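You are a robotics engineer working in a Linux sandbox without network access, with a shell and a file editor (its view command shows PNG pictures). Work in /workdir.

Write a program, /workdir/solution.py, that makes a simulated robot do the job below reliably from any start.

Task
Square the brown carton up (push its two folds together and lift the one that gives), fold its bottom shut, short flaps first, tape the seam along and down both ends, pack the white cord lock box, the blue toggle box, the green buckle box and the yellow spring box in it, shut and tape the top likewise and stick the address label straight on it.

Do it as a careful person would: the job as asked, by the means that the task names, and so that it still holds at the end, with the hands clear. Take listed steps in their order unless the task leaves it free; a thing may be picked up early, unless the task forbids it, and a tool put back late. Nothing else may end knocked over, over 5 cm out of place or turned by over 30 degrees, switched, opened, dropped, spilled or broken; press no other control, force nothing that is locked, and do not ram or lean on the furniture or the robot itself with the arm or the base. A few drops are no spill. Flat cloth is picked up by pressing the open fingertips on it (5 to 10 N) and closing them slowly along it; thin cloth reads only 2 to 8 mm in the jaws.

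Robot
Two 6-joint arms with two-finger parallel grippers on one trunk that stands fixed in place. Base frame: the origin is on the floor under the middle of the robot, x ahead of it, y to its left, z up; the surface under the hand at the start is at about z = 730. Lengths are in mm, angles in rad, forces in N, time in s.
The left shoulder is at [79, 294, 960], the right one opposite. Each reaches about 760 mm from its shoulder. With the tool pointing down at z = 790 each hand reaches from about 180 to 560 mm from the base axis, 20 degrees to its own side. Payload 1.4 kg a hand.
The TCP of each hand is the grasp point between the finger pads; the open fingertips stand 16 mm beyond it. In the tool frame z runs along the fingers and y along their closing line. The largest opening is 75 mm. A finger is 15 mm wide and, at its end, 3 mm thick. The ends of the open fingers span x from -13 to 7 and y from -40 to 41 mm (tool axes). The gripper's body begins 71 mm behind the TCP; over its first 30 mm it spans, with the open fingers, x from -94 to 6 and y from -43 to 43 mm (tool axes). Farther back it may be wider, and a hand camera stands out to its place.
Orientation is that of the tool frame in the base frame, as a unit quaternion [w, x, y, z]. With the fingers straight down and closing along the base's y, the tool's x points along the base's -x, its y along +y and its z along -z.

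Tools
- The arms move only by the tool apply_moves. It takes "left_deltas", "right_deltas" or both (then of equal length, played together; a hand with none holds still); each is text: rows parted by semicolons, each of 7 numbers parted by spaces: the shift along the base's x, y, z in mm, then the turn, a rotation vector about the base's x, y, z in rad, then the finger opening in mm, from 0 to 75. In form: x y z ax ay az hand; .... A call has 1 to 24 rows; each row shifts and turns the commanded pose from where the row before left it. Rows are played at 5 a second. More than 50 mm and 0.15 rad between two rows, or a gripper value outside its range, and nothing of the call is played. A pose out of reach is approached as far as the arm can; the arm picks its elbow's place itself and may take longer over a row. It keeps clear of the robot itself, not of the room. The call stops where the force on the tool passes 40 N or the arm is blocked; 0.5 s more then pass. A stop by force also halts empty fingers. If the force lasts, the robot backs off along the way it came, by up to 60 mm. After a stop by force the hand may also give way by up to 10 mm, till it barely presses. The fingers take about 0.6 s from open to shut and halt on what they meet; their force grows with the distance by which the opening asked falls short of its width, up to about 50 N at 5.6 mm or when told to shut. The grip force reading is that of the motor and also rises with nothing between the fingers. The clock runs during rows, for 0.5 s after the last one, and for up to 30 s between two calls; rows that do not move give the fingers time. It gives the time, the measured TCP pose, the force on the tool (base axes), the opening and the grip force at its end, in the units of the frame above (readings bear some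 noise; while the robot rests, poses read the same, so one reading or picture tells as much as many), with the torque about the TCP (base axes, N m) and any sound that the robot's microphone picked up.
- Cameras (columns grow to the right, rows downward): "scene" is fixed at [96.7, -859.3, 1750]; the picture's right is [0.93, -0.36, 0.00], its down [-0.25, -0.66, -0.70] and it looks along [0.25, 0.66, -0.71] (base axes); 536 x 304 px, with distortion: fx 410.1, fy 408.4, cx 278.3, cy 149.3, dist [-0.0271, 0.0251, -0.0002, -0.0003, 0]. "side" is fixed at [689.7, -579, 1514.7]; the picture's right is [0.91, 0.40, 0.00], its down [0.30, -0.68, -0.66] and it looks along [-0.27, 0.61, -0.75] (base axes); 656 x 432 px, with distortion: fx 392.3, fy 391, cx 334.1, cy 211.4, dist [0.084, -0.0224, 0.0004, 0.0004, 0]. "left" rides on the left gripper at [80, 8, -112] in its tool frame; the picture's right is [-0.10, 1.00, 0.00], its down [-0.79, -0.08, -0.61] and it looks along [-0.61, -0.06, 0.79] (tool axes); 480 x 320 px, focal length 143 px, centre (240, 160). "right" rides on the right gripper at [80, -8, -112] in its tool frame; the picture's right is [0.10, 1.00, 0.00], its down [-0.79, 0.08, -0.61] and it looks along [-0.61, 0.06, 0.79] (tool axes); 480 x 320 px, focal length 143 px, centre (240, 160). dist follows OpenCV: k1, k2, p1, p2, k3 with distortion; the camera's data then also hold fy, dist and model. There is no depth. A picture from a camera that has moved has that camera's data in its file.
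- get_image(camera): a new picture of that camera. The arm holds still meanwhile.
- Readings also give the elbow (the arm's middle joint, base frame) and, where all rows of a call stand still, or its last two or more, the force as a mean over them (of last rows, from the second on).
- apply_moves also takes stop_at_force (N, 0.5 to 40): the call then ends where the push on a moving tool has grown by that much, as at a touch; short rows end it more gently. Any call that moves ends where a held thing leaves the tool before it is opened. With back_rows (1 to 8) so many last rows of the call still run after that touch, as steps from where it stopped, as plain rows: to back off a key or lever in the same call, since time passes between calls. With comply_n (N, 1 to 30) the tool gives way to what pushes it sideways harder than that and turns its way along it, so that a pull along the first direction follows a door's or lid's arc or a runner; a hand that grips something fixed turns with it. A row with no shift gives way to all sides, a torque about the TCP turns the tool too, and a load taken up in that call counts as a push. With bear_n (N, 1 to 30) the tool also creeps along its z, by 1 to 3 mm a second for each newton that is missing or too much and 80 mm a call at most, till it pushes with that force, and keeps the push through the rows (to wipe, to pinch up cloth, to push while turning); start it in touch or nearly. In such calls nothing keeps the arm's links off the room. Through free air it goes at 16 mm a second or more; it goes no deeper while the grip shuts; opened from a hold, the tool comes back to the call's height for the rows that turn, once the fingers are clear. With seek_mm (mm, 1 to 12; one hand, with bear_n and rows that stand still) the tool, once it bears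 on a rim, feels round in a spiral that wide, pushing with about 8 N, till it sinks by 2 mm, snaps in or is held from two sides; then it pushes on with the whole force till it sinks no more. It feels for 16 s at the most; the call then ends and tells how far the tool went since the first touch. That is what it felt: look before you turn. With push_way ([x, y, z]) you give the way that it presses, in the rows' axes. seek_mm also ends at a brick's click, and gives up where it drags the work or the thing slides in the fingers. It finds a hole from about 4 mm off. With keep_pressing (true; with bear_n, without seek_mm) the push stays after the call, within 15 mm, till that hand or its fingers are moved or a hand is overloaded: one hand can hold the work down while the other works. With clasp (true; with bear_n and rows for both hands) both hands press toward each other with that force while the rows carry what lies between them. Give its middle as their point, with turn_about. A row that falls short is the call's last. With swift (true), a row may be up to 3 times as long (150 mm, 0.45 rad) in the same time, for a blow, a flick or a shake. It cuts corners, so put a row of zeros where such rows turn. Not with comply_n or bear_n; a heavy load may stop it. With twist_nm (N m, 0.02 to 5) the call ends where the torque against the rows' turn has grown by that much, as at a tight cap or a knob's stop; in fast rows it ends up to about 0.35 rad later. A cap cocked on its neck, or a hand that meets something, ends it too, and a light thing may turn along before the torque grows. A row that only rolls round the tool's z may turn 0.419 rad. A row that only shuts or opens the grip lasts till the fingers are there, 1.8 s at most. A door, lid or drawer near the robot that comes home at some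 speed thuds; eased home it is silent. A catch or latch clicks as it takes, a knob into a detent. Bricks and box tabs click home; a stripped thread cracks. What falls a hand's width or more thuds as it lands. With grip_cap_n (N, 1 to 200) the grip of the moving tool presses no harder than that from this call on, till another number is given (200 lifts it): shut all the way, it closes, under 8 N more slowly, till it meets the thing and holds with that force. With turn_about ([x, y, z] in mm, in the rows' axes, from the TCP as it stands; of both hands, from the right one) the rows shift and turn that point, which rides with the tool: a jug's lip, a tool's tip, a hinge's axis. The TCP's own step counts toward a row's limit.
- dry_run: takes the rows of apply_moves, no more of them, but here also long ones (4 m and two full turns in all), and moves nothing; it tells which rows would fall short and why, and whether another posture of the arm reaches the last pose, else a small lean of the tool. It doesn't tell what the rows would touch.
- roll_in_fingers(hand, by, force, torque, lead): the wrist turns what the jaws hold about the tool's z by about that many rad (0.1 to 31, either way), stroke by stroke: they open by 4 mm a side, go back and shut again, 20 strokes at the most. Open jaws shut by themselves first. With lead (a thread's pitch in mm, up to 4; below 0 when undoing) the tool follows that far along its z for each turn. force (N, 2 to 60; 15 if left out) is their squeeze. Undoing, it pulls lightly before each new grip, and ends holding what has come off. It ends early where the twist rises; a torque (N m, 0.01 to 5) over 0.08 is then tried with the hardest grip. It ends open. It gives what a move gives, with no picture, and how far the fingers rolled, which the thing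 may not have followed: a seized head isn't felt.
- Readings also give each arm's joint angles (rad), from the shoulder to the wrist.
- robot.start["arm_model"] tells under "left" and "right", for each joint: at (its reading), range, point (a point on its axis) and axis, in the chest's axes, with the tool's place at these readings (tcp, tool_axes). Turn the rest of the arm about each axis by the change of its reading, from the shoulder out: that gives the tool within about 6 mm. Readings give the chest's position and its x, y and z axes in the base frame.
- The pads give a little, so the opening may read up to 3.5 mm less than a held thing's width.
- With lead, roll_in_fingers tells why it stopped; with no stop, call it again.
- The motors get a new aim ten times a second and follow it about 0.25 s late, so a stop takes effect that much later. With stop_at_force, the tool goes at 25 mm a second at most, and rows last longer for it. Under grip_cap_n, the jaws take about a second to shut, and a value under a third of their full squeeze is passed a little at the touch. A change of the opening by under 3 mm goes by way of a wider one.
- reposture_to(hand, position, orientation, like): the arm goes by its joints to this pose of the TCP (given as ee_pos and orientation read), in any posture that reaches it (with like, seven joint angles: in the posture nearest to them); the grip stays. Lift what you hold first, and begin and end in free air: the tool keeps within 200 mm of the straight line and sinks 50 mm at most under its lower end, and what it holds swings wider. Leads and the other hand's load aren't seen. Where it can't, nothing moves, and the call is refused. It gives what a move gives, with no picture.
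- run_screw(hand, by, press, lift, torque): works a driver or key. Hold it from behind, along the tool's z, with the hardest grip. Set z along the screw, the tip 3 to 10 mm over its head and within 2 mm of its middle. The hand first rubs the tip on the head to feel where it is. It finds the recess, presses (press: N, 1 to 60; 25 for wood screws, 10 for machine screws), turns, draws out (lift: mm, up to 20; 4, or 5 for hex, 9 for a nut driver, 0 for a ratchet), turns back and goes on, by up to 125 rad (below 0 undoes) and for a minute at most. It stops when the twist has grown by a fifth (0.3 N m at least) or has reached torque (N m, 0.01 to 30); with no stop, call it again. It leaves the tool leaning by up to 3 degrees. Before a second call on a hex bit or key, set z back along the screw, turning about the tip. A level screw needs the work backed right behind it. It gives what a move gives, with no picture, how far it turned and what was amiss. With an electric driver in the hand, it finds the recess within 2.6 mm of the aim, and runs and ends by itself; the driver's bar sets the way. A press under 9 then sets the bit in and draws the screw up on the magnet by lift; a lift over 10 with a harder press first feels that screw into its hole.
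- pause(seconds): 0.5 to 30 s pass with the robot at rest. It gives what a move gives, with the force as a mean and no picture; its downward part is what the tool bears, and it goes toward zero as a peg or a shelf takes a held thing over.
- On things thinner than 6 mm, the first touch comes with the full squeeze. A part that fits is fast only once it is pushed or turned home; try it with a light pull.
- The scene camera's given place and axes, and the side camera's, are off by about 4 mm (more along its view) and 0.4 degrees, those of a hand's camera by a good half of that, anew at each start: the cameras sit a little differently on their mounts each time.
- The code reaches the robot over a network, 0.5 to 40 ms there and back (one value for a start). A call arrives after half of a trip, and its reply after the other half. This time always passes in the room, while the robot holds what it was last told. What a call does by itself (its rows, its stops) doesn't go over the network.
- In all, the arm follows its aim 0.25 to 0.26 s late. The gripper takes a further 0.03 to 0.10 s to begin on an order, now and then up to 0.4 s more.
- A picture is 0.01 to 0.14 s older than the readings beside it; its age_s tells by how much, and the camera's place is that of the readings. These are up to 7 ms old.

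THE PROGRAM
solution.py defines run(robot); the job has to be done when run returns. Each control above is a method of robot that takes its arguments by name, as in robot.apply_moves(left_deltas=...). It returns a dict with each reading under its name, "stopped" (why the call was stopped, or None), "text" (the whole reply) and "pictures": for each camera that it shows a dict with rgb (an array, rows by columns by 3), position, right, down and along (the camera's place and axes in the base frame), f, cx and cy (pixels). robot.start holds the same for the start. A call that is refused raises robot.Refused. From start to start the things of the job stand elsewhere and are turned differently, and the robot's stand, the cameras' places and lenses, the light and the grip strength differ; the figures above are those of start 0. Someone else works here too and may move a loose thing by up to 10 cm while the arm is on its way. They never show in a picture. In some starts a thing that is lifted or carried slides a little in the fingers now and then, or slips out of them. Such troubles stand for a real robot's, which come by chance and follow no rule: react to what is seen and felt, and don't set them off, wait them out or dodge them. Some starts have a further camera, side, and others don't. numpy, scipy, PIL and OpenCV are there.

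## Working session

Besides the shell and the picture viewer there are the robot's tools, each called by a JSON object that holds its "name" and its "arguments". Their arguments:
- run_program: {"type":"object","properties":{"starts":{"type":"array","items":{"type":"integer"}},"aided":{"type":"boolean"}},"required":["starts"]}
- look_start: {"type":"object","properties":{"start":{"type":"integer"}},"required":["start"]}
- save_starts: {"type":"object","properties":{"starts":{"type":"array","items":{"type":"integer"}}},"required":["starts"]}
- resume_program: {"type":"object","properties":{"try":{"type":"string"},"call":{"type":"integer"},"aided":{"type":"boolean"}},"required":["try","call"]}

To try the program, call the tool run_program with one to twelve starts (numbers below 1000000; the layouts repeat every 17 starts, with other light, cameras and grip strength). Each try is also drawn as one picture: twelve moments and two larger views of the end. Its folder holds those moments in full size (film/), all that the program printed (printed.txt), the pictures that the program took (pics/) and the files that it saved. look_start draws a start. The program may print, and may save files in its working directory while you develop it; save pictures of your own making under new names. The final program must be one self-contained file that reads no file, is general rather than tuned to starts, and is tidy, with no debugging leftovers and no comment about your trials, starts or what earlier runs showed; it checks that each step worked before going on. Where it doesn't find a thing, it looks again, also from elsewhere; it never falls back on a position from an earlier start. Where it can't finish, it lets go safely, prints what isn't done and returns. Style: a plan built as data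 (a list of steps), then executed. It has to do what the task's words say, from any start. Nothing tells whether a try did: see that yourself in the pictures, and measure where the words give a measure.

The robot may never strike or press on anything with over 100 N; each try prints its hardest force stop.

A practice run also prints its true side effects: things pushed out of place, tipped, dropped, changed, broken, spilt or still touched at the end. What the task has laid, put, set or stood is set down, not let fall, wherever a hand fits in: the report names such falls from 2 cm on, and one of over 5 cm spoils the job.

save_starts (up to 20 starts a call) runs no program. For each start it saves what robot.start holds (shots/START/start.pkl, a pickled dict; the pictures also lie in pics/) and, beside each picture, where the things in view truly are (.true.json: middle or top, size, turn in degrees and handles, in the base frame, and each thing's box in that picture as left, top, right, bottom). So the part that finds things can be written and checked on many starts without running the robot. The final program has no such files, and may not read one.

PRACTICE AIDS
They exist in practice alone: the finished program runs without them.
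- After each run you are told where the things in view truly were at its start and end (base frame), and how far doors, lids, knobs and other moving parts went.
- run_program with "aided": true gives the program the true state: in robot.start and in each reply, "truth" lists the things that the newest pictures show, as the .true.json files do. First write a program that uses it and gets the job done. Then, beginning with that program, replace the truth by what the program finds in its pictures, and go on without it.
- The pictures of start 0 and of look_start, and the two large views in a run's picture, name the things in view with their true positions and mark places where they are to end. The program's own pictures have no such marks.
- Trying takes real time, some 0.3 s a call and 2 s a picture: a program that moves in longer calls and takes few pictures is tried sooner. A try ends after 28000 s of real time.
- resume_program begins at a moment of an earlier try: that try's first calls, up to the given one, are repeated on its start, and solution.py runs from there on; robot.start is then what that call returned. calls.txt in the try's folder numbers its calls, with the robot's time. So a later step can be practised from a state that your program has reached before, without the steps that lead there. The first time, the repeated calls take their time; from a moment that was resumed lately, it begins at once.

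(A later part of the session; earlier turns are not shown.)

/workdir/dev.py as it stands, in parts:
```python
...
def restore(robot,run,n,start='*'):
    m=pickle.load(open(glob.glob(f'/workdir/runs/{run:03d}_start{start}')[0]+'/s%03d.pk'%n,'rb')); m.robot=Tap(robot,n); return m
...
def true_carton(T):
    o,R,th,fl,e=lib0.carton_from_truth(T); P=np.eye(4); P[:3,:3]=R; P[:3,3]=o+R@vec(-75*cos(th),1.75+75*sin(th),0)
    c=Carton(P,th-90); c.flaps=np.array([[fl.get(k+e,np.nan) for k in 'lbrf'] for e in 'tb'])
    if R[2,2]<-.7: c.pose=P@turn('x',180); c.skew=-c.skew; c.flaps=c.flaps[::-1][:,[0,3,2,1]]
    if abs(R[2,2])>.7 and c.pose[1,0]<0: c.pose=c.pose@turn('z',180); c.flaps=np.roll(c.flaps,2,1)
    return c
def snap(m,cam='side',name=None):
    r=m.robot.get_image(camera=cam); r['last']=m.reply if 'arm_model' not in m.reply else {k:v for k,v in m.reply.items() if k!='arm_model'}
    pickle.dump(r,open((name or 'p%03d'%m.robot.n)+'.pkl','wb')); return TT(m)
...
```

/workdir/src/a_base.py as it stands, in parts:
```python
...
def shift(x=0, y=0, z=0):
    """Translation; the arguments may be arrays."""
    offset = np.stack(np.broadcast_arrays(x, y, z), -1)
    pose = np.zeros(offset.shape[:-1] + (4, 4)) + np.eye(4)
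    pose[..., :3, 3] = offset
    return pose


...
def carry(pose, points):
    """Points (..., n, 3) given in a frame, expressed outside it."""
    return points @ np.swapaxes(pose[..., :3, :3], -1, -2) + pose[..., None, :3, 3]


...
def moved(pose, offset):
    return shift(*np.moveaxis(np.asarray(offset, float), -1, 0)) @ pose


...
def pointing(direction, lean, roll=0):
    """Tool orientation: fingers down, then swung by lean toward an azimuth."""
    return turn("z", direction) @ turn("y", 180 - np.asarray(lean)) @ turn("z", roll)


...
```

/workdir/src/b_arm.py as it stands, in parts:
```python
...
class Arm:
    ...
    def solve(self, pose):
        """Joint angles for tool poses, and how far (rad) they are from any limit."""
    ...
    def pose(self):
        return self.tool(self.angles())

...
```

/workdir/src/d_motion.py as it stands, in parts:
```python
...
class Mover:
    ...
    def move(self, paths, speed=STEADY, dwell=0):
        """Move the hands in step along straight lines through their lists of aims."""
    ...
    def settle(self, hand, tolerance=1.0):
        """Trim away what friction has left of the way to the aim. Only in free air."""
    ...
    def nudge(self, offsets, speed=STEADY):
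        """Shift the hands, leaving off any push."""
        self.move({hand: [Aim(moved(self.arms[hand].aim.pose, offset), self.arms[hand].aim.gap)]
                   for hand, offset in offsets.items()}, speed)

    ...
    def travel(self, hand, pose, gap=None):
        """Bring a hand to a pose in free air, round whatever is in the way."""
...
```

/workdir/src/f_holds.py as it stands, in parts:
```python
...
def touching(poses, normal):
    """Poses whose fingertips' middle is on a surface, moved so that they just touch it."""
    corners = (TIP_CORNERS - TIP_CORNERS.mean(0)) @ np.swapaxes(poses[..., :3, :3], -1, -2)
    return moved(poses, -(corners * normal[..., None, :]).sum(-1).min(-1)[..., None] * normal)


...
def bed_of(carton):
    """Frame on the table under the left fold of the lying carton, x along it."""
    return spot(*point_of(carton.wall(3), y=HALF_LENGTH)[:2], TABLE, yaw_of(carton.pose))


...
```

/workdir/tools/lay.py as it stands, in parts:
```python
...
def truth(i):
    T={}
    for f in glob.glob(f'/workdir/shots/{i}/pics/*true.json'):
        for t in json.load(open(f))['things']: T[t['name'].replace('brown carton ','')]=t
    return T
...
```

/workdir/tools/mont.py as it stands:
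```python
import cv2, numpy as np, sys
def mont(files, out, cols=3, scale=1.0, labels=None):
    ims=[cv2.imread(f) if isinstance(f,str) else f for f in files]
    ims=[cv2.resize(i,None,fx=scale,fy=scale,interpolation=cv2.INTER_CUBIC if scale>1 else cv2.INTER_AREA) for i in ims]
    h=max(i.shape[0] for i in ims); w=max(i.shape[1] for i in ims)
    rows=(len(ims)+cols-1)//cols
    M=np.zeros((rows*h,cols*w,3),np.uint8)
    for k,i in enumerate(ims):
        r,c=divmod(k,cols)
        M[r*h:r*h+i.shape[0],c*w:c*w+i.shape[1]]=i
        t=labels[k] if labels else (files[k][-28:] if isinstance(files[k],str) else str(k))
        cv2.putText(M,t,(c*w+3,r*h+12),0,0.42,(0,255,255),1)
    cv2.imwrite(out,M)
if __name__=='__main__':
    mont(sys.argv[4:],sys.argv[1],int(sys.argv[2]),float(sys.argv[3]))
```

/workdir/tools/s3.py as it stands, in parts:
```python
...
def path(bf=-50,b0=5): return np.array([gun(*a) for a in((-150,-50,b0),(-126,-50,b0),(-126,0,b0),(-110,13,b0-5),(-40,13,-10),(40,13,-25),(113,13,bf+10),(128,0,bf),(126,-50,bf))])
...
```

```bash
cd /workdir; head -40 runs/061_start4/printed.txt | cut -c1-170; cat tools/pv.py; ls runs/027_start4 runs/029_start4 | head -40
```

```text
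== step 0 call 0 0s
#1  c [448. -52. 736.] yaw 90 skew -88 [ 0.  0. nan  0.]
#2 white cord lock box [525. 378. 748.] -31 0
#3 blue toggle box [325. 371. 748.] 72 0
#4 green buckle box [616. 167. 748.] 7 0
#7 green buckle box [616. 167. 748.] 7 0
#21 green buckle box [420. 308. 748.] 0 0
#22 yellow spring box [493. 209. 748.] -37 0
#24 yellow spring box [493. 209. 748.] -37 0
#35 yellow spring box [540. 219. 748.] 0 0
== step 1 call 35 77s
#36  c [448. -52. 736.] yaw 90 skew -88 [ 0. nan nan  0.]
== step 2 call 36 78s
#37  c [448. -52. 736.] yaw 90 skew -88 [ 0. nan nan  0.]
#41  c [448. -52. 736.] yaw 90 skew -88 [ 0.  0. -0.  0.]
#44 opening L[-5.  3. -1.][-3. 10.  7.] R[-4.  4. -2.][  0. -10.   5.] c [448. -48. 737.] yaw 90 skew -88 [ 0.  0. -0.  0.]
#46 opening L[-4.  3. -1.][-3. 14.  9.] R[2. 4. 3.][  0. -10.  -2.] c [450. -48. 748.] yaw 90 skew -88 [ 0.  0. -0.  0.]
#48 opening L[-4.  3. -1.][-3. 20.  9.] R[2. 3. 6.][  1. -19.   1.] c [451. -48. 749.] yaw 91 skew -88 [ 0.  0. -0. nan]
#50 opening L[-4.  4. -1.][-1. 28.  8.] R[2. 3. 4.][ -0. -25.   1.] c [452. -47. 749.] yaw 91 skew -88 [ 0.  0. -0.  0.]
#52 opening L[-5.  3. -1.][-4. 19.  8.] R[6. 1. 6.][ -0. -18.   1.] c [453. -46. 761.] yaw 91 skew -88 [ 0.  0. -0. nan]
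#54 opening L[-5.  2. -1.][-4. 13.  8.] R[ 3. -5.  4.][  0. -11.   2.] c [452. -45. 772.] yaw 91 skew -88 [ 0.  0. -0. nan]
#56 opening L[-5.  1. -0.][-3.  8.  9.] R[  2. -17.  10.][ -2. -11.   1.] c [452. -40. 789.] yaw 91 skew -88 [ 0.  0. -0. nan]
#58 opening L[-5.  2. -1.][-3.  6.  9.] R[ -1. -37.  15.][ -1. -11.   4.] c [451. -36. 802.] yaw 90 skew -88 [ 0.  0. -0. nan]
#60 opening L[-6.  2. -1.][-2.  5.  8.] R[ -5. -57.  28.][  0. -13.   6.] c [449. -30. 816.] yaw 90 skew -88 [ 0.  0. -0. nan]
== step 3 call 64 139s
#65  c [449. -49. 736.] yaw 90 skew -88 [ 0. nan -0.  0.]
#70 hooked L[34. 41. -0.][-1. 13.  8.] R[  7. -97.  -5.][ -3. -19.   6.] c [471.  12. 807.] yaw 85 skew -88 [ 0.  0. -0. nan]
  !! 73 the left forearm leant on something, up to 10 N
  !! 73 stopped in row 8 (left hand): the arm was blocked; the commanded pose is now the measured one
Traceback (most recent call last):
  File "solution.py", line 30, in run
    save(m); print('== step',k,'call',m.robot.n,'%.0fs'%(time.time()-t0)); f()
                                                                           ~^^
  File "/workdir/src/g_steps.py", line 228, in overbend_carton
    self.nudge({"left": 110 * along + 45 * Z})
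    ~~~~~~~~~~^^^^^^^^^^^^^^^^^^^^^^^^^^^^^^^^
"""pv.py run out cols zoom half name[:x,y,z]...  -> montage of crops of saved pkl pictures"""
import sys,glob,pickle,cv2,numpy as np
sys.path[:0]=['/workdir','/workdir/tools']
from mont import mont
from lib0 import *
def rundir(r): return sorted(glob.glob(f'/workdir/runs/{int(r):03d}_*'))[0]
def load(r,n): return pickle.load(open(f'{rundir(r)}/{n if not str(n).isdigit() else "p%03d"%int(n)}.pkl','rb'))
def crop(c,P,half,size=480):
    u=proj(c,P); z=(np.array(P)-c['position'])@c['along']; s=size/(2*half*c['f']/z)
    return cv2.warpAffine(c['rgb'][:,:,::-1],np.array([[s,0,size/2-s*u[0]],[0,s,size*.4-s*u[1]]]),(size,int(size*.8)),flags=cv2.INTER_CUBIC)
if __name__=='__main__':
    r,cols,size,half,P=sys.argv[1],int(sys.argv[2]),int(sys.argv[3]),float(sys.argv[4]),[float(v) for v in sys.argv[5].split(',')]
    names=sys.argv[6:] or sorted(f.split('/')[-1][:-4] for f in glob.glob(rundir(r)+'/p*.pkl'))
    ims=[]
    for n in names:
        (k,c),=load(r,n)['pictures'].items()
        ims.append(crop(c,P,half,size) if k in('side','scene') else cv2.resize(c['rgb'][:240,90:390][::-1,::-1,::-1],(size,int(size*.8)),interpolation=cv2.INTER_CUBIC))
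    mont(ims,'/workdir/v/m.png',cols,1.0,names)
runs/027_start4:
calls.txt
film
film.png
pics
printed.txt
solution.py
tmp.pkl

runs/029_start4:
calls.txt
film
film.png
p001.pkl
p006.pkl
p008.pkl
p010.pkl
p012.pkl
p014.pkl
p016.pkl
p018.pkl
p020.pkl
p022.pkl
p024.pkl
p027.pkl
p031.pkl
p033.pkl
p035.pkl
p037.pkl
p039.pkl
p041.pkl
p044.pkl
pics
printed.txt
solution.py
```

```bash
cd /workdir; cat runs/029_start4/solution.py; cut -c1-200 runs/029_start4/printed.txt | head -50; python tools/pv.py 61 3 400 260 448,-52,760 44 46 48 50 52 56
```

```text
import sys,os
sys.path.insert(0,'/workdir')
from lib0 import *
def run(robot):
    b=Bot(robot); b.quiet=True
    tip=lambda p,R,g=0:(p-R[:,2]*16,R,g)
    hook=lambda p,R,d:(p-R@A(0,-37.5,16-d),R,75)
    T=lambda h:b.pose(h)[0]+b.pose(h)[1][:,2]*16
    b.state(); o,R,th,*_=b.C; ey=R[:,0]
    lf=o+ey*110; lf[2]=730; rf=lf-ey*370
    lean=lambda a:frame_zy(-UP+ey*np.tan(rad(a)),ey)
    RL=lean(-20); RR=lean(-2)
    b.go(left=tip(lf+ey*14+UP*30,RL),right=tip(rf-ey*14+UP*30,RR),still=1)
    b.go(left=loaded('left',*tip(lf+ey*14-UP*6,RL),-UP*4),right=loaded('right',*tip(rf-ey*14-UP*6,RR),-UP*4),step=8)
    z={h:T(h)[2]-730 for h in BASE}
    b.go(left=loaded('left',*tip(lf+UP*z['left'],RL),-UP*4-ey*5),right=loaded('right',*tip(rf+UP*z['right'],RR),-UP*4+ey*5),step=8)
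    def geo(th):
        H=rf+ey*(150-np.interp(th,[28,42,60,80],[0,25,60,100])); return H+ey*223+UP*z['left'],H-ey*150*np.cos(rad(th))+UP*(150*np.sin(rad(th))+z['right'])
    def at(th,F,dz=0):
        l,f=geo(th); RL=lean(-np.clip(th-55,20,60))
        return dict(left=loaded('left',*tip(l-ey*F*.45+UP*(10 if 20<th<85 else 0),RL),-ey*F-UP*(F*np.sin(rad(th))*.45 if 20<th<85 else 3)),right=loaded('right',*tip(f+ey*(F*.45-3)-UP*np.interp(th,[0,10,60,85],[0,5,10,25]),RR),ey*F+UP*F*np.sin(rad(th))*.4))
    for th,F in [(0,8),(10,10),(10,16),(10,22),(18,18),(28,12),(42,8),(60,5),(80,4),(86,3)]:
        b.go(**at(th,F),step=10)
        print(th,F,T('left'),T('right'),b.last['right_wrist_force'],end=''); b.state()
    l,_=geo(90); H=l-ey*223; H[2]=730+z['right']; arc=lambda th,r=155:H-ey*r*np.cos(rad(th))+UP*r*np.sin(rad(th))
    b.go(right=[tip(arc(t)-UP*35,RR) for t in (70,55,40)]+[tip(arc(35)-UP*35-ey*30,RR),tip(arc(35)+UP*40-ey*30,RR)],step=10); b.state()
    RR=lean(22); th=b.C[2]
    b.go(right=[hook(arc(th)+UP*40-ey*25,RR,20),hook(arc(th)-ey*25,RR,20)],step=10)
    b.go(right=[loaded('right',*hook(arc(t),RR,20),ey*2) for t in (40,55,70,85,100)],left=[at(t,2)['left'] for t in (86,86,90,100,100)],step=8); b.state()
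    at=lambda th,Fy,Fz:loaded('right',*hook(arc(th),RR,28),ey*Fy-UP*Fz,at=RR@A(0,37.5,16))
    b.go(right=at(102,1,5),step=5); b.state()
    b.go(left=b.rel('left',ey*150+UP*50),step=15); b.state()
    for th in (115,135,152):
        b.go(right=at(th,0,3),step=8); print(T('right'),b.last['right_wrist_force'],end=''); b.state()
    b.go(right=[at(t,0,0) for t in (135,120,105)],step=8); b.go(right=b.rel('right',UP*50)); b.state()
 #1 th=2  mid [448. -52. 736.] u [0. 1. 0.] w [ 1. -0.  0.] 
0 8 [449.21 127.84 732.37] [ 449.16 -238.52  730.31] [-0.7, -9.7, 0.3] #6 th=2  mid [448. -53. 736.] u [-0.  1. -0.] w [ 1.  0. -0.] 
10 10 [448.97 127.47 732.56] [ 446.9  -236.88  743.4 ] [0.4, -11.6, -1.3] #8 th=2  mid [447. -52. 743.] u [ 0.    1.   -0.03] w [ 1. -0.  0.] 
10 16 [448.46 125.08 732.99] [ 449.06 -233.49  747.5 ] [-0.2, -17.8, 1.4] #10 th=8  mid [448. -52. 745.] u [-0.  1. -0.] w [1. 0. 0.] 
10 22 [448.3  122.92 733.32] [ 450.56 -230.36  751.7 ] [0.5, -25.2, 2.7] #12 th=10  mid [449. -51. 747.] u [-0.01  1.    0.  ] w [ 1.    0.01 -0.  ] 
18 18 [448.71 124.51 733.18] [ 451.43 -225.76  777.9 ] [0.0, -18.1, 3.8] #14 th=20  mid [449. -48. 760.] u [-0.01  1.    0.  ] w [1.   0.01 0.  ] 
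28 12 [448.69 127.   733.25] [ 451.95 -217.78  800.71] [0.8, -11.3, 4.2] #16 th=30  mid [449. -43. 771.] u [-0.01  1.   -0.  ] w [1.   0.01 0.  ] 
42 8 [443.94 112.36 732.68] [ 449.92 -215.79  828.9 ] [-0.1, -6.1, 2.5] #18 th=44  mid [446. -48. 786.] u [-0.02  1.    0.  ] w [1.   0.02 0.  ] 
60 5 [444.47  83.11 733.  ] [ 448.83 -217.95  853.7 ] [0.4, -3.8, 3.1] #20 th=58  mid [446. -64. 798.] u [-0.01  1.    0.01] w [ 1.    0.01 -0.  ] 
80 4 [447.1   66.96 733.18] [ 449.25 -215.91  862.81] [-0.3, -4.7, 5.5] #22 th=66  mid [447. -70. 803.] u [-0.    1.    0.01] w [1. 0. 0.] 
86 3 [447.79  67.72 733.02] [ 449.18 -202.44  868.41] [-0.6, -2.9, 3.9] #24 th=72  mid [447. -63. 806.] u [-0.    1.    0.01] w [1. 0. 0.] 
 #27 th=22  mid [ 451. -146.  762.] u [0.01 1.   0.  ] w [ 1.   -0.01  0.  ] 
 #31 th=105  mid [451. -55. 812.] u [ 0.01  1.   -0.03] w [ 1.   -0.01  0.  ] 
 #33 th=108 lt=1 mid [452. -54. 807.] u [-0.    1.    0.02] w [1. 0. 0.] 
 #35 th=107 lt=1 mid [452. -53. 805.] u [-0.01  1.   -0.  ] w [ 1.    0.01 -0.  ] 
[444.77 -86.25 853.36] [-1.1, -1.3, 0.4] #37 th=122 lt=1 mid [451. -33. 797.] u [-0.  1.  0.] w [ 1.  0. -0.] 
[445.2  -46.81 834.64] [-1.8, -2.6, 4.7] #39 th=135 lt=1 mid [453.  -2. 786.] u [ 0.01  1.   -0.  ] w [ 1.   -0.01 -0.  ] 
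[448.38 -31.09 832.57] [-3.5, -7.8, 18.5] #41 th=135 lt=1 mid [457.  13. 786.] u [ 0.02  1.   -0.  ] w [ 1.   -0.02  0.  ] 
 #44 th=92 lt=1 mid [456. -37. 809.] u [ 0.02  1.   -0.  ] w [ 1.   -0.02  0.  ] 
```

View /workdir/v/m.png

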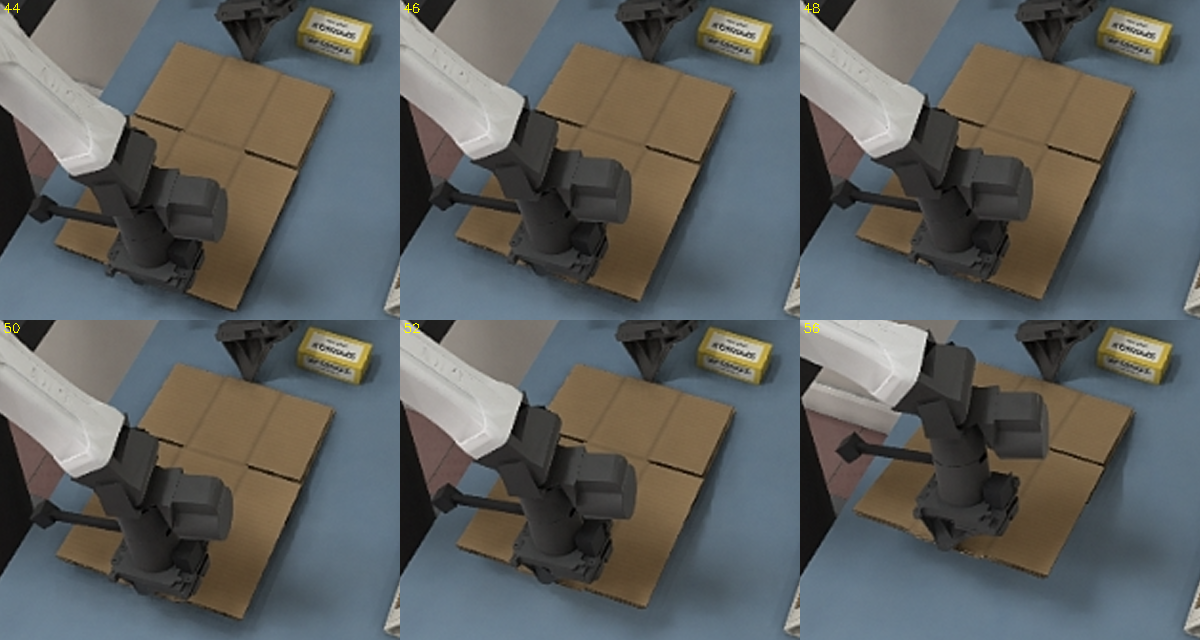

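```bash
cd /workdir; python - <<'EOF'
import sys; sys.path[:0]=['/workdir','/workdir/tools']
from lay import truth
T=truth(4)
for k,t in T.items():
    if 'wall' in k or 'inside' in k or k=='brown carton': print(k,{a:b for a,b in t.items() if a not in('name','box')})
EOF
cut -c1-150 runs/027_start4/printed.txt | head -30; sed -n 1,40p runs/027_start4/solution.py | cut -c1-220
```

```text
inside {'top': [408.0, 23.0, 808.0], 'size': [208.0, 138.0], 'yaw': -90.0}
left wall {'centre': [448.0, 58.0, 738.0], 'moves': 'turns', 'axis': [-1.0, 0.0, 0.0], 'pivot': [448.0, -17.0, 739.0], 'now': 2.0, 'shut_open': [90.0, 0.0]}
back wall {'centre': [448.0, -127.0, 741.0], 'moves': 'turns', 'axis': [-1.0, 0.0, 0.0], 'pivot': [448.0, -237.0, 739.0], 'now': 178.0, 'shut_open': [90.0, 0.0]}
right wall {'centre': [448.0, -162.0, 734.0], 'moves': 'turns', 'axis': [-1.0, 0.0, 0.0], 'pivot': [448.0, -87.0, 733.0], 'now': 2.0, 'shut_open': [90.0, 0.0]}
20 0 z 0 -1 d366 11N:2.0 14N:2.0 17N:2.0 19N:8.8 d357 lean 21.6 0.3 u 0.002
30 0 z 3 -1 d367 10N:2.0 13N:2.0 16N:2.0 18N:9.0 d358 lean 31.3 0.8 u -0.002
45 0 z 15 -1 d314 d314 lean 47.8 7.1 u 0.001
30 -6 z 16 -1 d326 d326 lean 34.9 -2.4 u 0.001
30 -12 z 22 -0 d335 d335 lean 35.1 -10.1 u 0.001
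30 6 z 25 -0 d308 d308 lean 35.0 12.9 u 0.002
30 12 z 34 0 d309 d309 lean 35.2 18.3 u 0.001
30 20 z 34 1 d314 d314 lean 35.3 25.3 u 0.001
45 -6 z 26 1 d318 d318 lean 49.1 -1.3 u -0.001
45 12 z 9 1 d295 d295 lean 48.5 15.1 u 0.001
20 -6 z 14 1 d340 d340 lean 27.1 -6.3 u 0.001
import sys,os
sys.path.insert(0,'/workdir')
from lib0 import *
def run(robot):
    b=Bot(robot); b.quiet=True; b.extra=lambda:None
    tip=lambda p,R,g=0:(p-R[:,2]*16,R,g)
    T=lambda h:b.pose(h)[0]+b.pose(h)[1][:,2]*16
    def theta():
        b.pic('side','tmp'); return b.T['left wall']['now'] if 'left wall' in b.T else 180-b.T['back wall']['now']
    for aL,aR in [(20,0),(30,0),(45,0),(30,-6),(30,-12),(30,6),(30,12),(30,20),(45,-6),(45,12),(20,-6)]:
        b.pic('side','tmp'); o,R,th,*_=carton_from_truth(b.T); ey=R[:,0]
        lf=o+ey*110; lf[2]=730; rf=lf-ey*370
        lean=lambda a:frame_zy(-UP+ey*np.tan(rad(a)),ey)
        RL=lean(-aL); RR=lean(aR)
        b.go(left=tip(lf+ey*14+UP*30,RL),right=tip(rf-ey*18+UP*30,RR),still=1)
        b.go(left=loaded('left',*tip(lf+ey*14-UP*6,RL),-UP*4),right=loaded('right',*tip(rf-ey*18-UP*6,RR),-UP*4),step=8)
        z={h:T(h)[2]-730 for h in BASE}
        b.go(left=loaded('left',*tip(lf+UP*z['left'],RL),-UP*4-ey*5),right=loaded('right',*tip(rf+UP*z['right'],RR),-UP*4+ey*5),step=8)
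        at=lambda F,dz,pl,pr:dict(left=loaded('left',*tip(pl-ey*(F*.45),RL),-ey*F-UP*3),right=loaded('right',*tip(pr+ey*(F*.45)+UP*dz,RR),ey*F+UP*(.5 if dz else -3)))
        out=['z %.0f %.0f'%(z['left'],z['right'])]
        pl=lf+ey*3+UP*z['left']; pr=rf-ey*3+UP*z['right']
        for F,dz in [(8,0),(9,20),(12,22),(15,22),(18,22),(21,22),(24,22),(27,22),(30,22)]:
            b.go(**at(F,dz,pl,pr),step=10); t=theta() if dz else 2; d=(T('left')-T('right'))@ey
            out.append('%.0fN:%.1f'%(-b.last['right_wrist_force'][1],t)+('!' if b.last['stopped'] else '') if dz else 'd%.0f'%d)
            if t>2.5 or b.last['stopped'] or d<355-F: break
        print(aL,aR,' '.join(out),'d%.0f'%d,'lean',*[round(SIGN[h]*deg(np.arcsin(b.pose(h)[1][:,2]@ey)),1) for h in BASE],'u',carton_from_truth(b.T)[1][2,0].round(3))
        if not b.last['stopped']: b.go(**at(5,0,pl,pr),step=10)
        b.go(left=tip(lf+ey*12+UP*5,RL),right=tip(rf-ey*12+UP*5,RR),step=10); b.go(left=b.rel('left',UP*50),right=b.rel('right',UP*50))
```

```bash
cd /workdir; cp solution.py tools/full4.py; cat > solution.py <<'EOF'
import sys; sys.path.insert(0,'/workdir')
from dev import *
def run(robot):
    m=restore(robot,61,36)
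    def th():
        T=snap(m,name='tmp'); return true_carton(T)
    def floor(P,z=0): return moved(P,(TABLE+z-carry(P,TIP_CORNERS)[:,2].min())*Z)
    V=[(20,-3,90,0,14),(20,-10,90,0,14),(33,-3,90,0,14),(33,-10,90,0,14),(42,-8,90,0,14),(33,-10,90,0,24),(33,20,0,0,14),(33,30,0,0,14),(33,20,90,6,14),(33,10,90,0,14),(27,-8,90,0,8)]
    for aL,aR,roll,dz,lift in V:
        c=th(); c.flaps[:]=0; m.things['carton']=c; B=bed_of(c); u=B[:3,0]
        L=floor(touching(B@pointing(0,-aL,90)@AT_TIP,u))
        R=floor(touching(B@shift(-370)@(pointing(0,aR,90) if roll else pointing(180,-aR,0))@AT_TIP,-u),dz)
        if min(m.arms['left'].solve(L)[1],m.arms['right'].solve(R)[1])<.03: print(aL,aR,roll,'unreachable'); continue
        m.travel('left',moved(L,14*u+30*Z),0); m.travel('right',moved(R,-14*u+30*Z),0)
        dn=0 if dz else 3
        m.move({'left':[Aim(moved(L,14*u),0,-3*Z)],'right':[Aim(moved(R,-14*u),0,-dn*Z)]},SLOW,dwell=1)
        if dz: m.settle('right',.5)
        m.move({'left':[Aim(L,0,-3*Z-6*u)],'right':[Aim(R,0,-dn*Z+6*u)]},SLOW,dwell=1)
        out=['z %.1f %.1f'%tuple(carry(m.arms[h].pose(),TIP_CORNERS)[:,2].min()-730 for h in HANDS),'t0 %.1f'%(c.skew+90)]
        for F in (8,12,16,21,27):
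            m.move({'left':[Aim(L,0,-3*Z-F*u)],'right':[Aim(moved(R,lift*Z),0,.5*Z+F*u)]},SLOW,dwell=2)
            k=th(); out.append('%d:%.1f/%.1f'%(F,k.skew+90,-57.3*k.pose[2,0]))
            if k.skew>-87: break
        print(aL,aR,roll,dz,lift,*out)
        m.move({'left':[Aim(L,0,-3*Z-4*u),Aim(L),Aim(moved(L,14*u+4*Z)),Aim(moved(L,14*u+30*Z))],'right':[Aim(R,0,4*u),Aim(R),Aim(moved(R,-14*u+4*Z)),Aim(moved(R,-14*u+30*Z))]},SLOW)
EOF
```

```text
(no output)
```

{"name": "resume_program", "arguments": {"try": "061_start4", "call": 36, "aided": true}}

```text
start 4: the program crashed; ended at 69 s after 20 calls; force stops 1, the hardest at 40 N; side effects: pk carton back is still touched; picture: runs/062_start4/film.png
truly, at the start (base frame, mm): white cord lock box middle [525.0, 378.0, 748.0], turned 149.0 degrees; brown carton inside top [408.0, 23.0, 808.0], turned -90.0 degrees; blue toggle box middle [325.0, 371.0, 748.0], turned -108.0 degrees; green buckle box middle [616.0, 167.0, 748.0], turned -173.0 degrees; yellow spring box middle [493.0, 209.0, 748.0], turned 143.0 degrees; address label middle [643.0, -357.0, 805.0], turned -90.0 degrees; brown carton back bottom flap middle [364.0, -127.0, 741.0], turned to 0.0 degrees (shut 90.0, open 0.0); brown carton left bottom flap middle [368.0, 58.0, 738.0], turned to 0.0 degrees (shut 90.0, open 0.0); brown carton front bottom flap middle [364.0, 23.0, 732.0], turned to 0.0 degrees (shut 90.0, open 0.0); brown carton right bottom flap middle [368.0, -162.0, 734.0], turned to -0.0 degrees (shut 90.0, open 0.0); brown carton left wall middle [448.0, 58.0, 738.0], turned to 2.0 degrees (shut 90.0, open 0.0); brown carton back wall middle [448.0, -127.0, 741.0], turned to 178.0 degrees (shut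 90.0, open 0.0); brown carton right wall middle [448.0, -162.0, 734.0], turned to 2.0 degrees (shut 90.0, open 0.0); brown carton left top flap middle [528.0, 58.0, 738.0], turned to 0.0 degrees (shut 90.0, open 0.0); brown carton front top flap middle [532.0, 23.0, 732.0], turned to 0.0 degrees (shut 90.0, open 0.0); brown carton back top flap middle [532.0, -127.0, 741.0], turned to 0.0 degrees (shut 90.0, open 0.0)
truly, at the end (base frame, mm): white cord lock box middle [525.0, 378.0, 748.0], turned 149.0 degrees; brown carton inside top [408.0, 13.0, 809.0], turned -90.0 degrees; blue toggle box middle [325.0, 371.0, 748.0], turned -108.0 degrees; green buckle box middle [420.0, 308.0, 748.0], turned 180.0 degrees; yellow spring box middle [540.0, 219.0, 748.0], turned 180.0 degrees; address label middle [643.0, -357.0, 805.0], turned -90.0 degrees; brown carton left wall middle [448.0, 49.0, 739.0], turned to 2.0 degrees (shut 90.0, open 0.0); brown carton right bottom flap middle [368.0, -171.0, 734.0], turned to -0.0 degrees (shut 90.0, open 0.0); brown carton back wall middle [448.0, -136.0, 741.0], turned to 178.0 degrees (shut 90.0, open 0.0); brown carton left bottom flap middle [368.0, 49.0, 738.0], turned to 0.0 degrees (shut 90.0, open 0.0); brown carton left top flap middle [528.0, 49.0, 739.0], turned to 0.0 degrees (shut 90.0, open 0.0); brown carton back bottom flap middle [364.0, -136.0, 741.0], turned to 0.0 degrees (shut 90.0, open 0.0); brown carton back top flap middle [532.0, -136.0, 741.0], turned to 0.0 degrees (shut 90.0, open 0.0); brown carton front bottom flap middle [364.0, 14.0, 732.0], turned to 0.1 degrees (shut 90.0, open 0.0); brown carton front top flap middle [532.0, 14.0, 732.0], turned to 0.1 degrees (shut 90.0, open 0.0);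 red tape gun middle [476.0, -457.0, 759.0], turned 0.0 degrees
truly, parts that move: brown carton back bottom flap turns from 90 (shut) to 0 (open) degrees: 0 at the start, 0 to 0 on the way, 0 at the end; brown carton left bottom flap turns from 90 (shut) to 0 (open) degrees: 0 at the start, 0 to 0 on the way, 0 at the end; brown carton front bottom flap turns from 90 (shut) to 0 (open) degrees: 0 at the start, 0 to 0.1 on the way, 0.1 at the end; brown carton right bottom flap turns from 90 (shut) to 0 (open) degrees: -0 at the start, -0 to -0 on the way, -0 at the end; brown carton left wall turns from 90 (shut) to 0 (open) degrees: 2 at the start, 2 to 9.9 on the way, 2 at the end; brown carton back wall turns from 90 (shut) to 0 (open) degrees: 178 at the start, 170.1 to 178 on the way, 178 at the end; brown carton right wall turns from 90 (shut) to 0 (open) degrees: 2 at the start, 2 to 2 on the way, 2 at the end; brown carton left top flap turns from 90 (shut) to 0 (open) degrees: 0 at the start, 0 to 0 on the way, 0 at the end
20 -3 90 0 14 z -1.1 -2.5 t0 2.0 8:2.0/2.4 12:2.0/2.8 16:2.0/2.9 21:9.9/-0.1
  !! 56 stopped in row 3 (left hand): the force on the tool passed its limit at 40 N (the readings are from after the stop); the commanded pose is now the measured one
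Traceback (most recent call last):
  File "solution.py", line 18, in run
    m.move({'left':[Aim(L,0,-3*Z-6*u)],'right':[Aim(R,0,-dn*Z+6*u)]},SLOW,dwell=1)
    ~~~~~~^^^^^^^^^^^^^^^^^^^^^^^^^^^^^^^^^^^^^^^^^^^^^^^^^^^^^^^^^^^^^^^^^^^^^^^^
  File "/workdir/src/d_motion.py", line 96, in move
    self.send({hand: rows + rows[-1:] * dwell for hand, rows in commands.items()})
    ~~~~~~~~~^^^^^^^^^^^^^^^^^^^^^^^^^^^^^^^^^^^^^^^^^^^^^^^^^^^^^^^^^^^^^^^^^^^^^
  File "/workdir/src/d_motion.py", line 77, in send
    raise Trouble(f"the arm stopped ({self.reply['stopped'] or 'out of reach'})")
core.Trouble: the arm stopped (stopped in row 3 (left hand): the force on the tool passed its limit at 40 N (the readings are from after the stop); the commanded pose is now the measured one)
```

```bash
cd /workdir; cat > solution.py <<'EOF'
import sys; sys.path.insert(0,'/workdir')
from dev import *
def run(robot):
    m=restore(robot,61,36)
    def th():
        T=snap(m,name='tmp'); return true_carton(T)
    def floor(P,z=0): return moved(P,(TABLE+z-carry(P,TIP_CORNERS)[:,2].min())*Z)
    V=[(20,-10,90,2,14),(33,-3,90,2,14),(33,-10,90,2,14),(42,-8,90,2,14),(33,-10,90,2,24),(33,20,90,6,14),(33,10,90,2,14),(27,-8,90,2,8),(33,-16,90,2,14),(33,20,90,4,14),(33,20,90,8,14)]
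    for aL,aR,roll,dz,lift in V:
      try:
        c=th(); c.flaps[:]=0; m.things['carton']=c; B=bed_of(c)@shift(5); u=B[:3,0]
        L=floor(touching(B@pointing(0,-aL,90)@AT_TIP,u))
        R=floor(touching(B@shift(-370)@(pointing(0,aR,90) if roll else pointing(180,-aR,0))@AT_TIP,-u),dz)
        m.travel('left',moved(L,30*Z),0); m.travel('right',moved(R,-16*u+30*Z),0); m.settle('left')
        m.move({'left':[Aim(L),Aim(L,0,-6*Z)],'right':[Aim(moved(R,-16*u))]},SLOW,dwell=1)
        m.settle('right',.5)
        m.move({'left':[Aim(L,0,-6*Z),Aim(L,0,-6*Z-4*u)],'right':[Aim(R),Aim(R,0,6*u)]},SLOW,dwell=1)
        out=['z %.1f %.1f'%tuple(carry(m.arms[h].pose(),TIP_CORNERS)[:,2].min()-730 for h in HANDS),'t0 %.1f'%(c.skew+90)]
        for F in (8,12,16,21,27):
            m.move({'left':[Aim(L,0,-6*Z-.8*F*u)],'right':[Aim(moved(R,lift*Z),0,.5*Z+F*u)]},SLOW,dwell=2)
            k=th(); out.append('%d:%.1f/%.1f'%(F,k.skew+90,-57.3*k.pose[2,0]))
            if k.skew>-87: break
        print(aL,aR,roll,dz,lift,*out)
        m.move({'left':[Aim(L,0,-6*Z-3*u),Aim(L,0,-3*Z),Aim(L),Aim(moved(L,14*u+30*Z))],'right':[Aim(R,0,4*u),Aim(R),Aim(moved(R,-14*u+4*Z)),Aim(moved(R,-14*u+30*Z))]},SLOW)
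      except Trouble as e:
        print(aL,aR,e); m.nudge({'left':30*Z+5*u,'right':30*Z-10*u})
EOF
```

```text
(no output)
```

{"name": "resume_program", "arguments": {"try": "061_start4", "call": 36, "aided": true}}

```text
start 4: the program ran to its end; ended at 279 s after 218 calls; force stops 0; side effects: none; picture: runs/063_start4/film.png
truly, at the start (base frame, mm): white cord lock box middle [525.0, 378.0, 748.0], turned 149.0 degrees; brown carton inside top [408.0, 23.0, 808.0], turned -90.0 degrees; blue toggle box middle [325.0, 371.0, 748.0], turned -108.0 degrees; green buckle box middle [616.0, 167.0, 748.0], turned -173.0 degrees; yellow spring box middle [493.0, 209.0, 748.0], turned 143.0 degrees; address label middle [643.0, -357.0, 805.0], turned -90.0 degrees; brown carton back bottom flap middle [364.0, -127.0, 741.0], turned to 0.0 degrees (shut 90.0, open 0.0); brown carton left bottom flap middle [368.0, 58.0, 738.0], turned to 0.0 degrees (shut 90.0, open 0.0); brown carton front bottom flap middle [364.0, 23.0, 732.0], turned to 0.0 degrees (shut 90.0, open 0.0); brown carton right bottom flap middle [368.0, -162.0, 734.0], turned to -0.0 degrees (shut 90.0, open 0.0); brown carton left wall middle [448.0, 58.0, 738.0], turned to 2.0 degrees (shut 90.0, open 0.0); brown carton back wall middle [448.0, -127.0, 741.0], turned to 178.0 degrees (shut 90.0, open 0.0); brown carton right wall middle [448.0, -162.0, 734.0], turned to 2.0 degrees (shut 90.0, open 0.0); brown carton left top flap middle [528.0, 58.0, 738.0], turned to 0.0 degrees (shut 90.0, open 0.0); brown carton front top flap middle [532.0, 23.0, 732.0], turned to 0.0 degrees (shut 90.0, open 0.0); brown carton back top flap middle [532.0, -127.0, 741.0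], turned to 0.0 degrees (shut 90.0, open 0.0)
truly, at the end (base frame, mm): brown carton middle [438.0, -2.0, 732.0], turned -84.0 degrees; white cord lock box middle [525.0, 378.0, 748.0], turned 149.0 degrees; brown carton inside top [398.0, -6.0, 808.0], turned -84.0 degrees; blue toggle box middle [325.0, 371.0, 748.0], turned -108.0 degrees; green buckle box middle [420.0, 308.0, 748.0], turned 180.0 degrees; yellow spring box middle [560.0, 258.0, 748.0], turned 166.0 degrees; address label middle [643.0, -357.0, 805.0], turned -90.0 degrees; brown carton right wall middle [457.0, -186.0, 734.0], turned to 2.0 degrees (shut 90.0, open 0.0); brown carton back wall middle [454.0, -151.0, 741.0], turned to 178.0 degrees (shut 90.0, open 0.0); brown carton right bottom flap middle [378.0, -195.0, 734.0], turned to 0.0 degrees (shut 90.0, open 0.0); brown carton right top flap middle [537.0, -178.0, 734.0], turned to 0.0 degrees (shut 90.0, open 0.0); brown carton back bottom flap middle [370.0, -160.0, 741.0], turned to 0.0 degrees (shut 90.0, open 0.0); brown carton back top flap middle [537.0, -142.0, 741.0], turned to 0.0 degrees (shut 90.0, open 0.0); brown carton left wall middle [434.0, 33.0, 738.0], turned to 2.0 degrees (shut 90.0, open 0.0); brown carton left top flap middle [513.0, 41.0, 738.0], turned to 0.0 degrees (shut 90.0, open 0.0); brown carton left bottom flap middle [355.0, 24.0, 738.0], turned to 0.0 degrees (shut 90.0, open 0.0)
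truly, parts that move: brown carton back bottom flap turns from 90 (shut) to 0 (open) degrees: 0 at the start, 0 to 0 on the way, 0 at the end; brown carton left bottom flap turns from 90 (shut) to 0 (open) degrees: 0 at the start, 0 to 0 on the way, 0 at the end; brown carton front bottom flap turns from 90 (shut) to 0 (open) degrees: 0 at the start, 0 to 0.1 on the way, 0.1 at the end; brown carton right bottom flap turns from 90 (shut) to 0 (open) degrees: -0 at the start, -0 to -0 on the way, 0 at the end; brown carton left wall turns from 90 (shut) to 0 (open) degrees: 2 at the start, 2 to 11.6 on the way, 2 at the end; brown carton back wall turns from 90 (shut) to 0 (open) degrees: 178 at the start, 168.4 to 178 on the way, 178 at the end; brown carton right wall turns from 90 (shut) to 0 (open) degrees: 2 at the start, 2 to 11.6 on the way, 2 at the end; brown carton left top flap turns from 90 (shut) to 0 (open) degrees: 0 at the start, 0 to 0 on the way, 0 at the end
20 -10 90 2 14 z -1.2 3.1 t0 2.0 8:2.0/1.5 12:2.0/1.8 16:2.0/1.9 21:7.5/0.1
33 -3 90 2 14 z -1.4 3.8 t0 2.0 8:2.0/1.6 12:2.0/2.0 16:2.0/2.3 21:7.9/-0.1
33 -10 90 2 14 z -0.3 3.0 t0 2.0 8:2.0/1.5 12:2.0/1.6 16:7.4/-0.0
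42 -8 90 2 14 z 5.3 3.6 t0 2.0 8:2.0/-0.1 12:2.0/-0.1 16:2.0/-0.1 21:2.0/-0.1 27:2.0/-0.1
33 -10 90 2 24 z -1.7 2.9 t0 2.0 8:2.0/3.2 12:2.0/3.5 16:11.6/-0.1
33 20 90 6 14 z -1.5 15.4 t0 2.0 8:2.0/-0.1 12:2.0/-0.1 16:2.0/-0.3 21:2.0/-2.0 27:2.0/-0.1
33 10 90 2 14 z -1.3 -0.9 t0 2.0 8:2.0/2.3 12:2.0/2.7 16:2.0/2.7 21:2.0/2.7 27:2.0/2.9
27 -8 90 2 8 z -1.2 2.3 t0 2.0 8:2.0/0.7 12:2.0/1.0 16:2.0/1.3 21:5.3/-0.1
33 -16 90 2 14 z -1.7 4.0 t0 2.0 8:2.0/0.7 12:2.0/1.2 16:2.0/1.5 21:2.0/2.0 27:8.2/-0.3
33 20 90 4 14 z -1.3 3.6 t0 2.0 8:2.0/2.0 12:7.4/0.1
33 20 90 8 14 z -1.7 6.5 t0 2.0 8:2.0/-0.1 12:2.0/-0.1 16:2.0/-0.3 21:2.0/-0.1 27:2.0/-0.1
```

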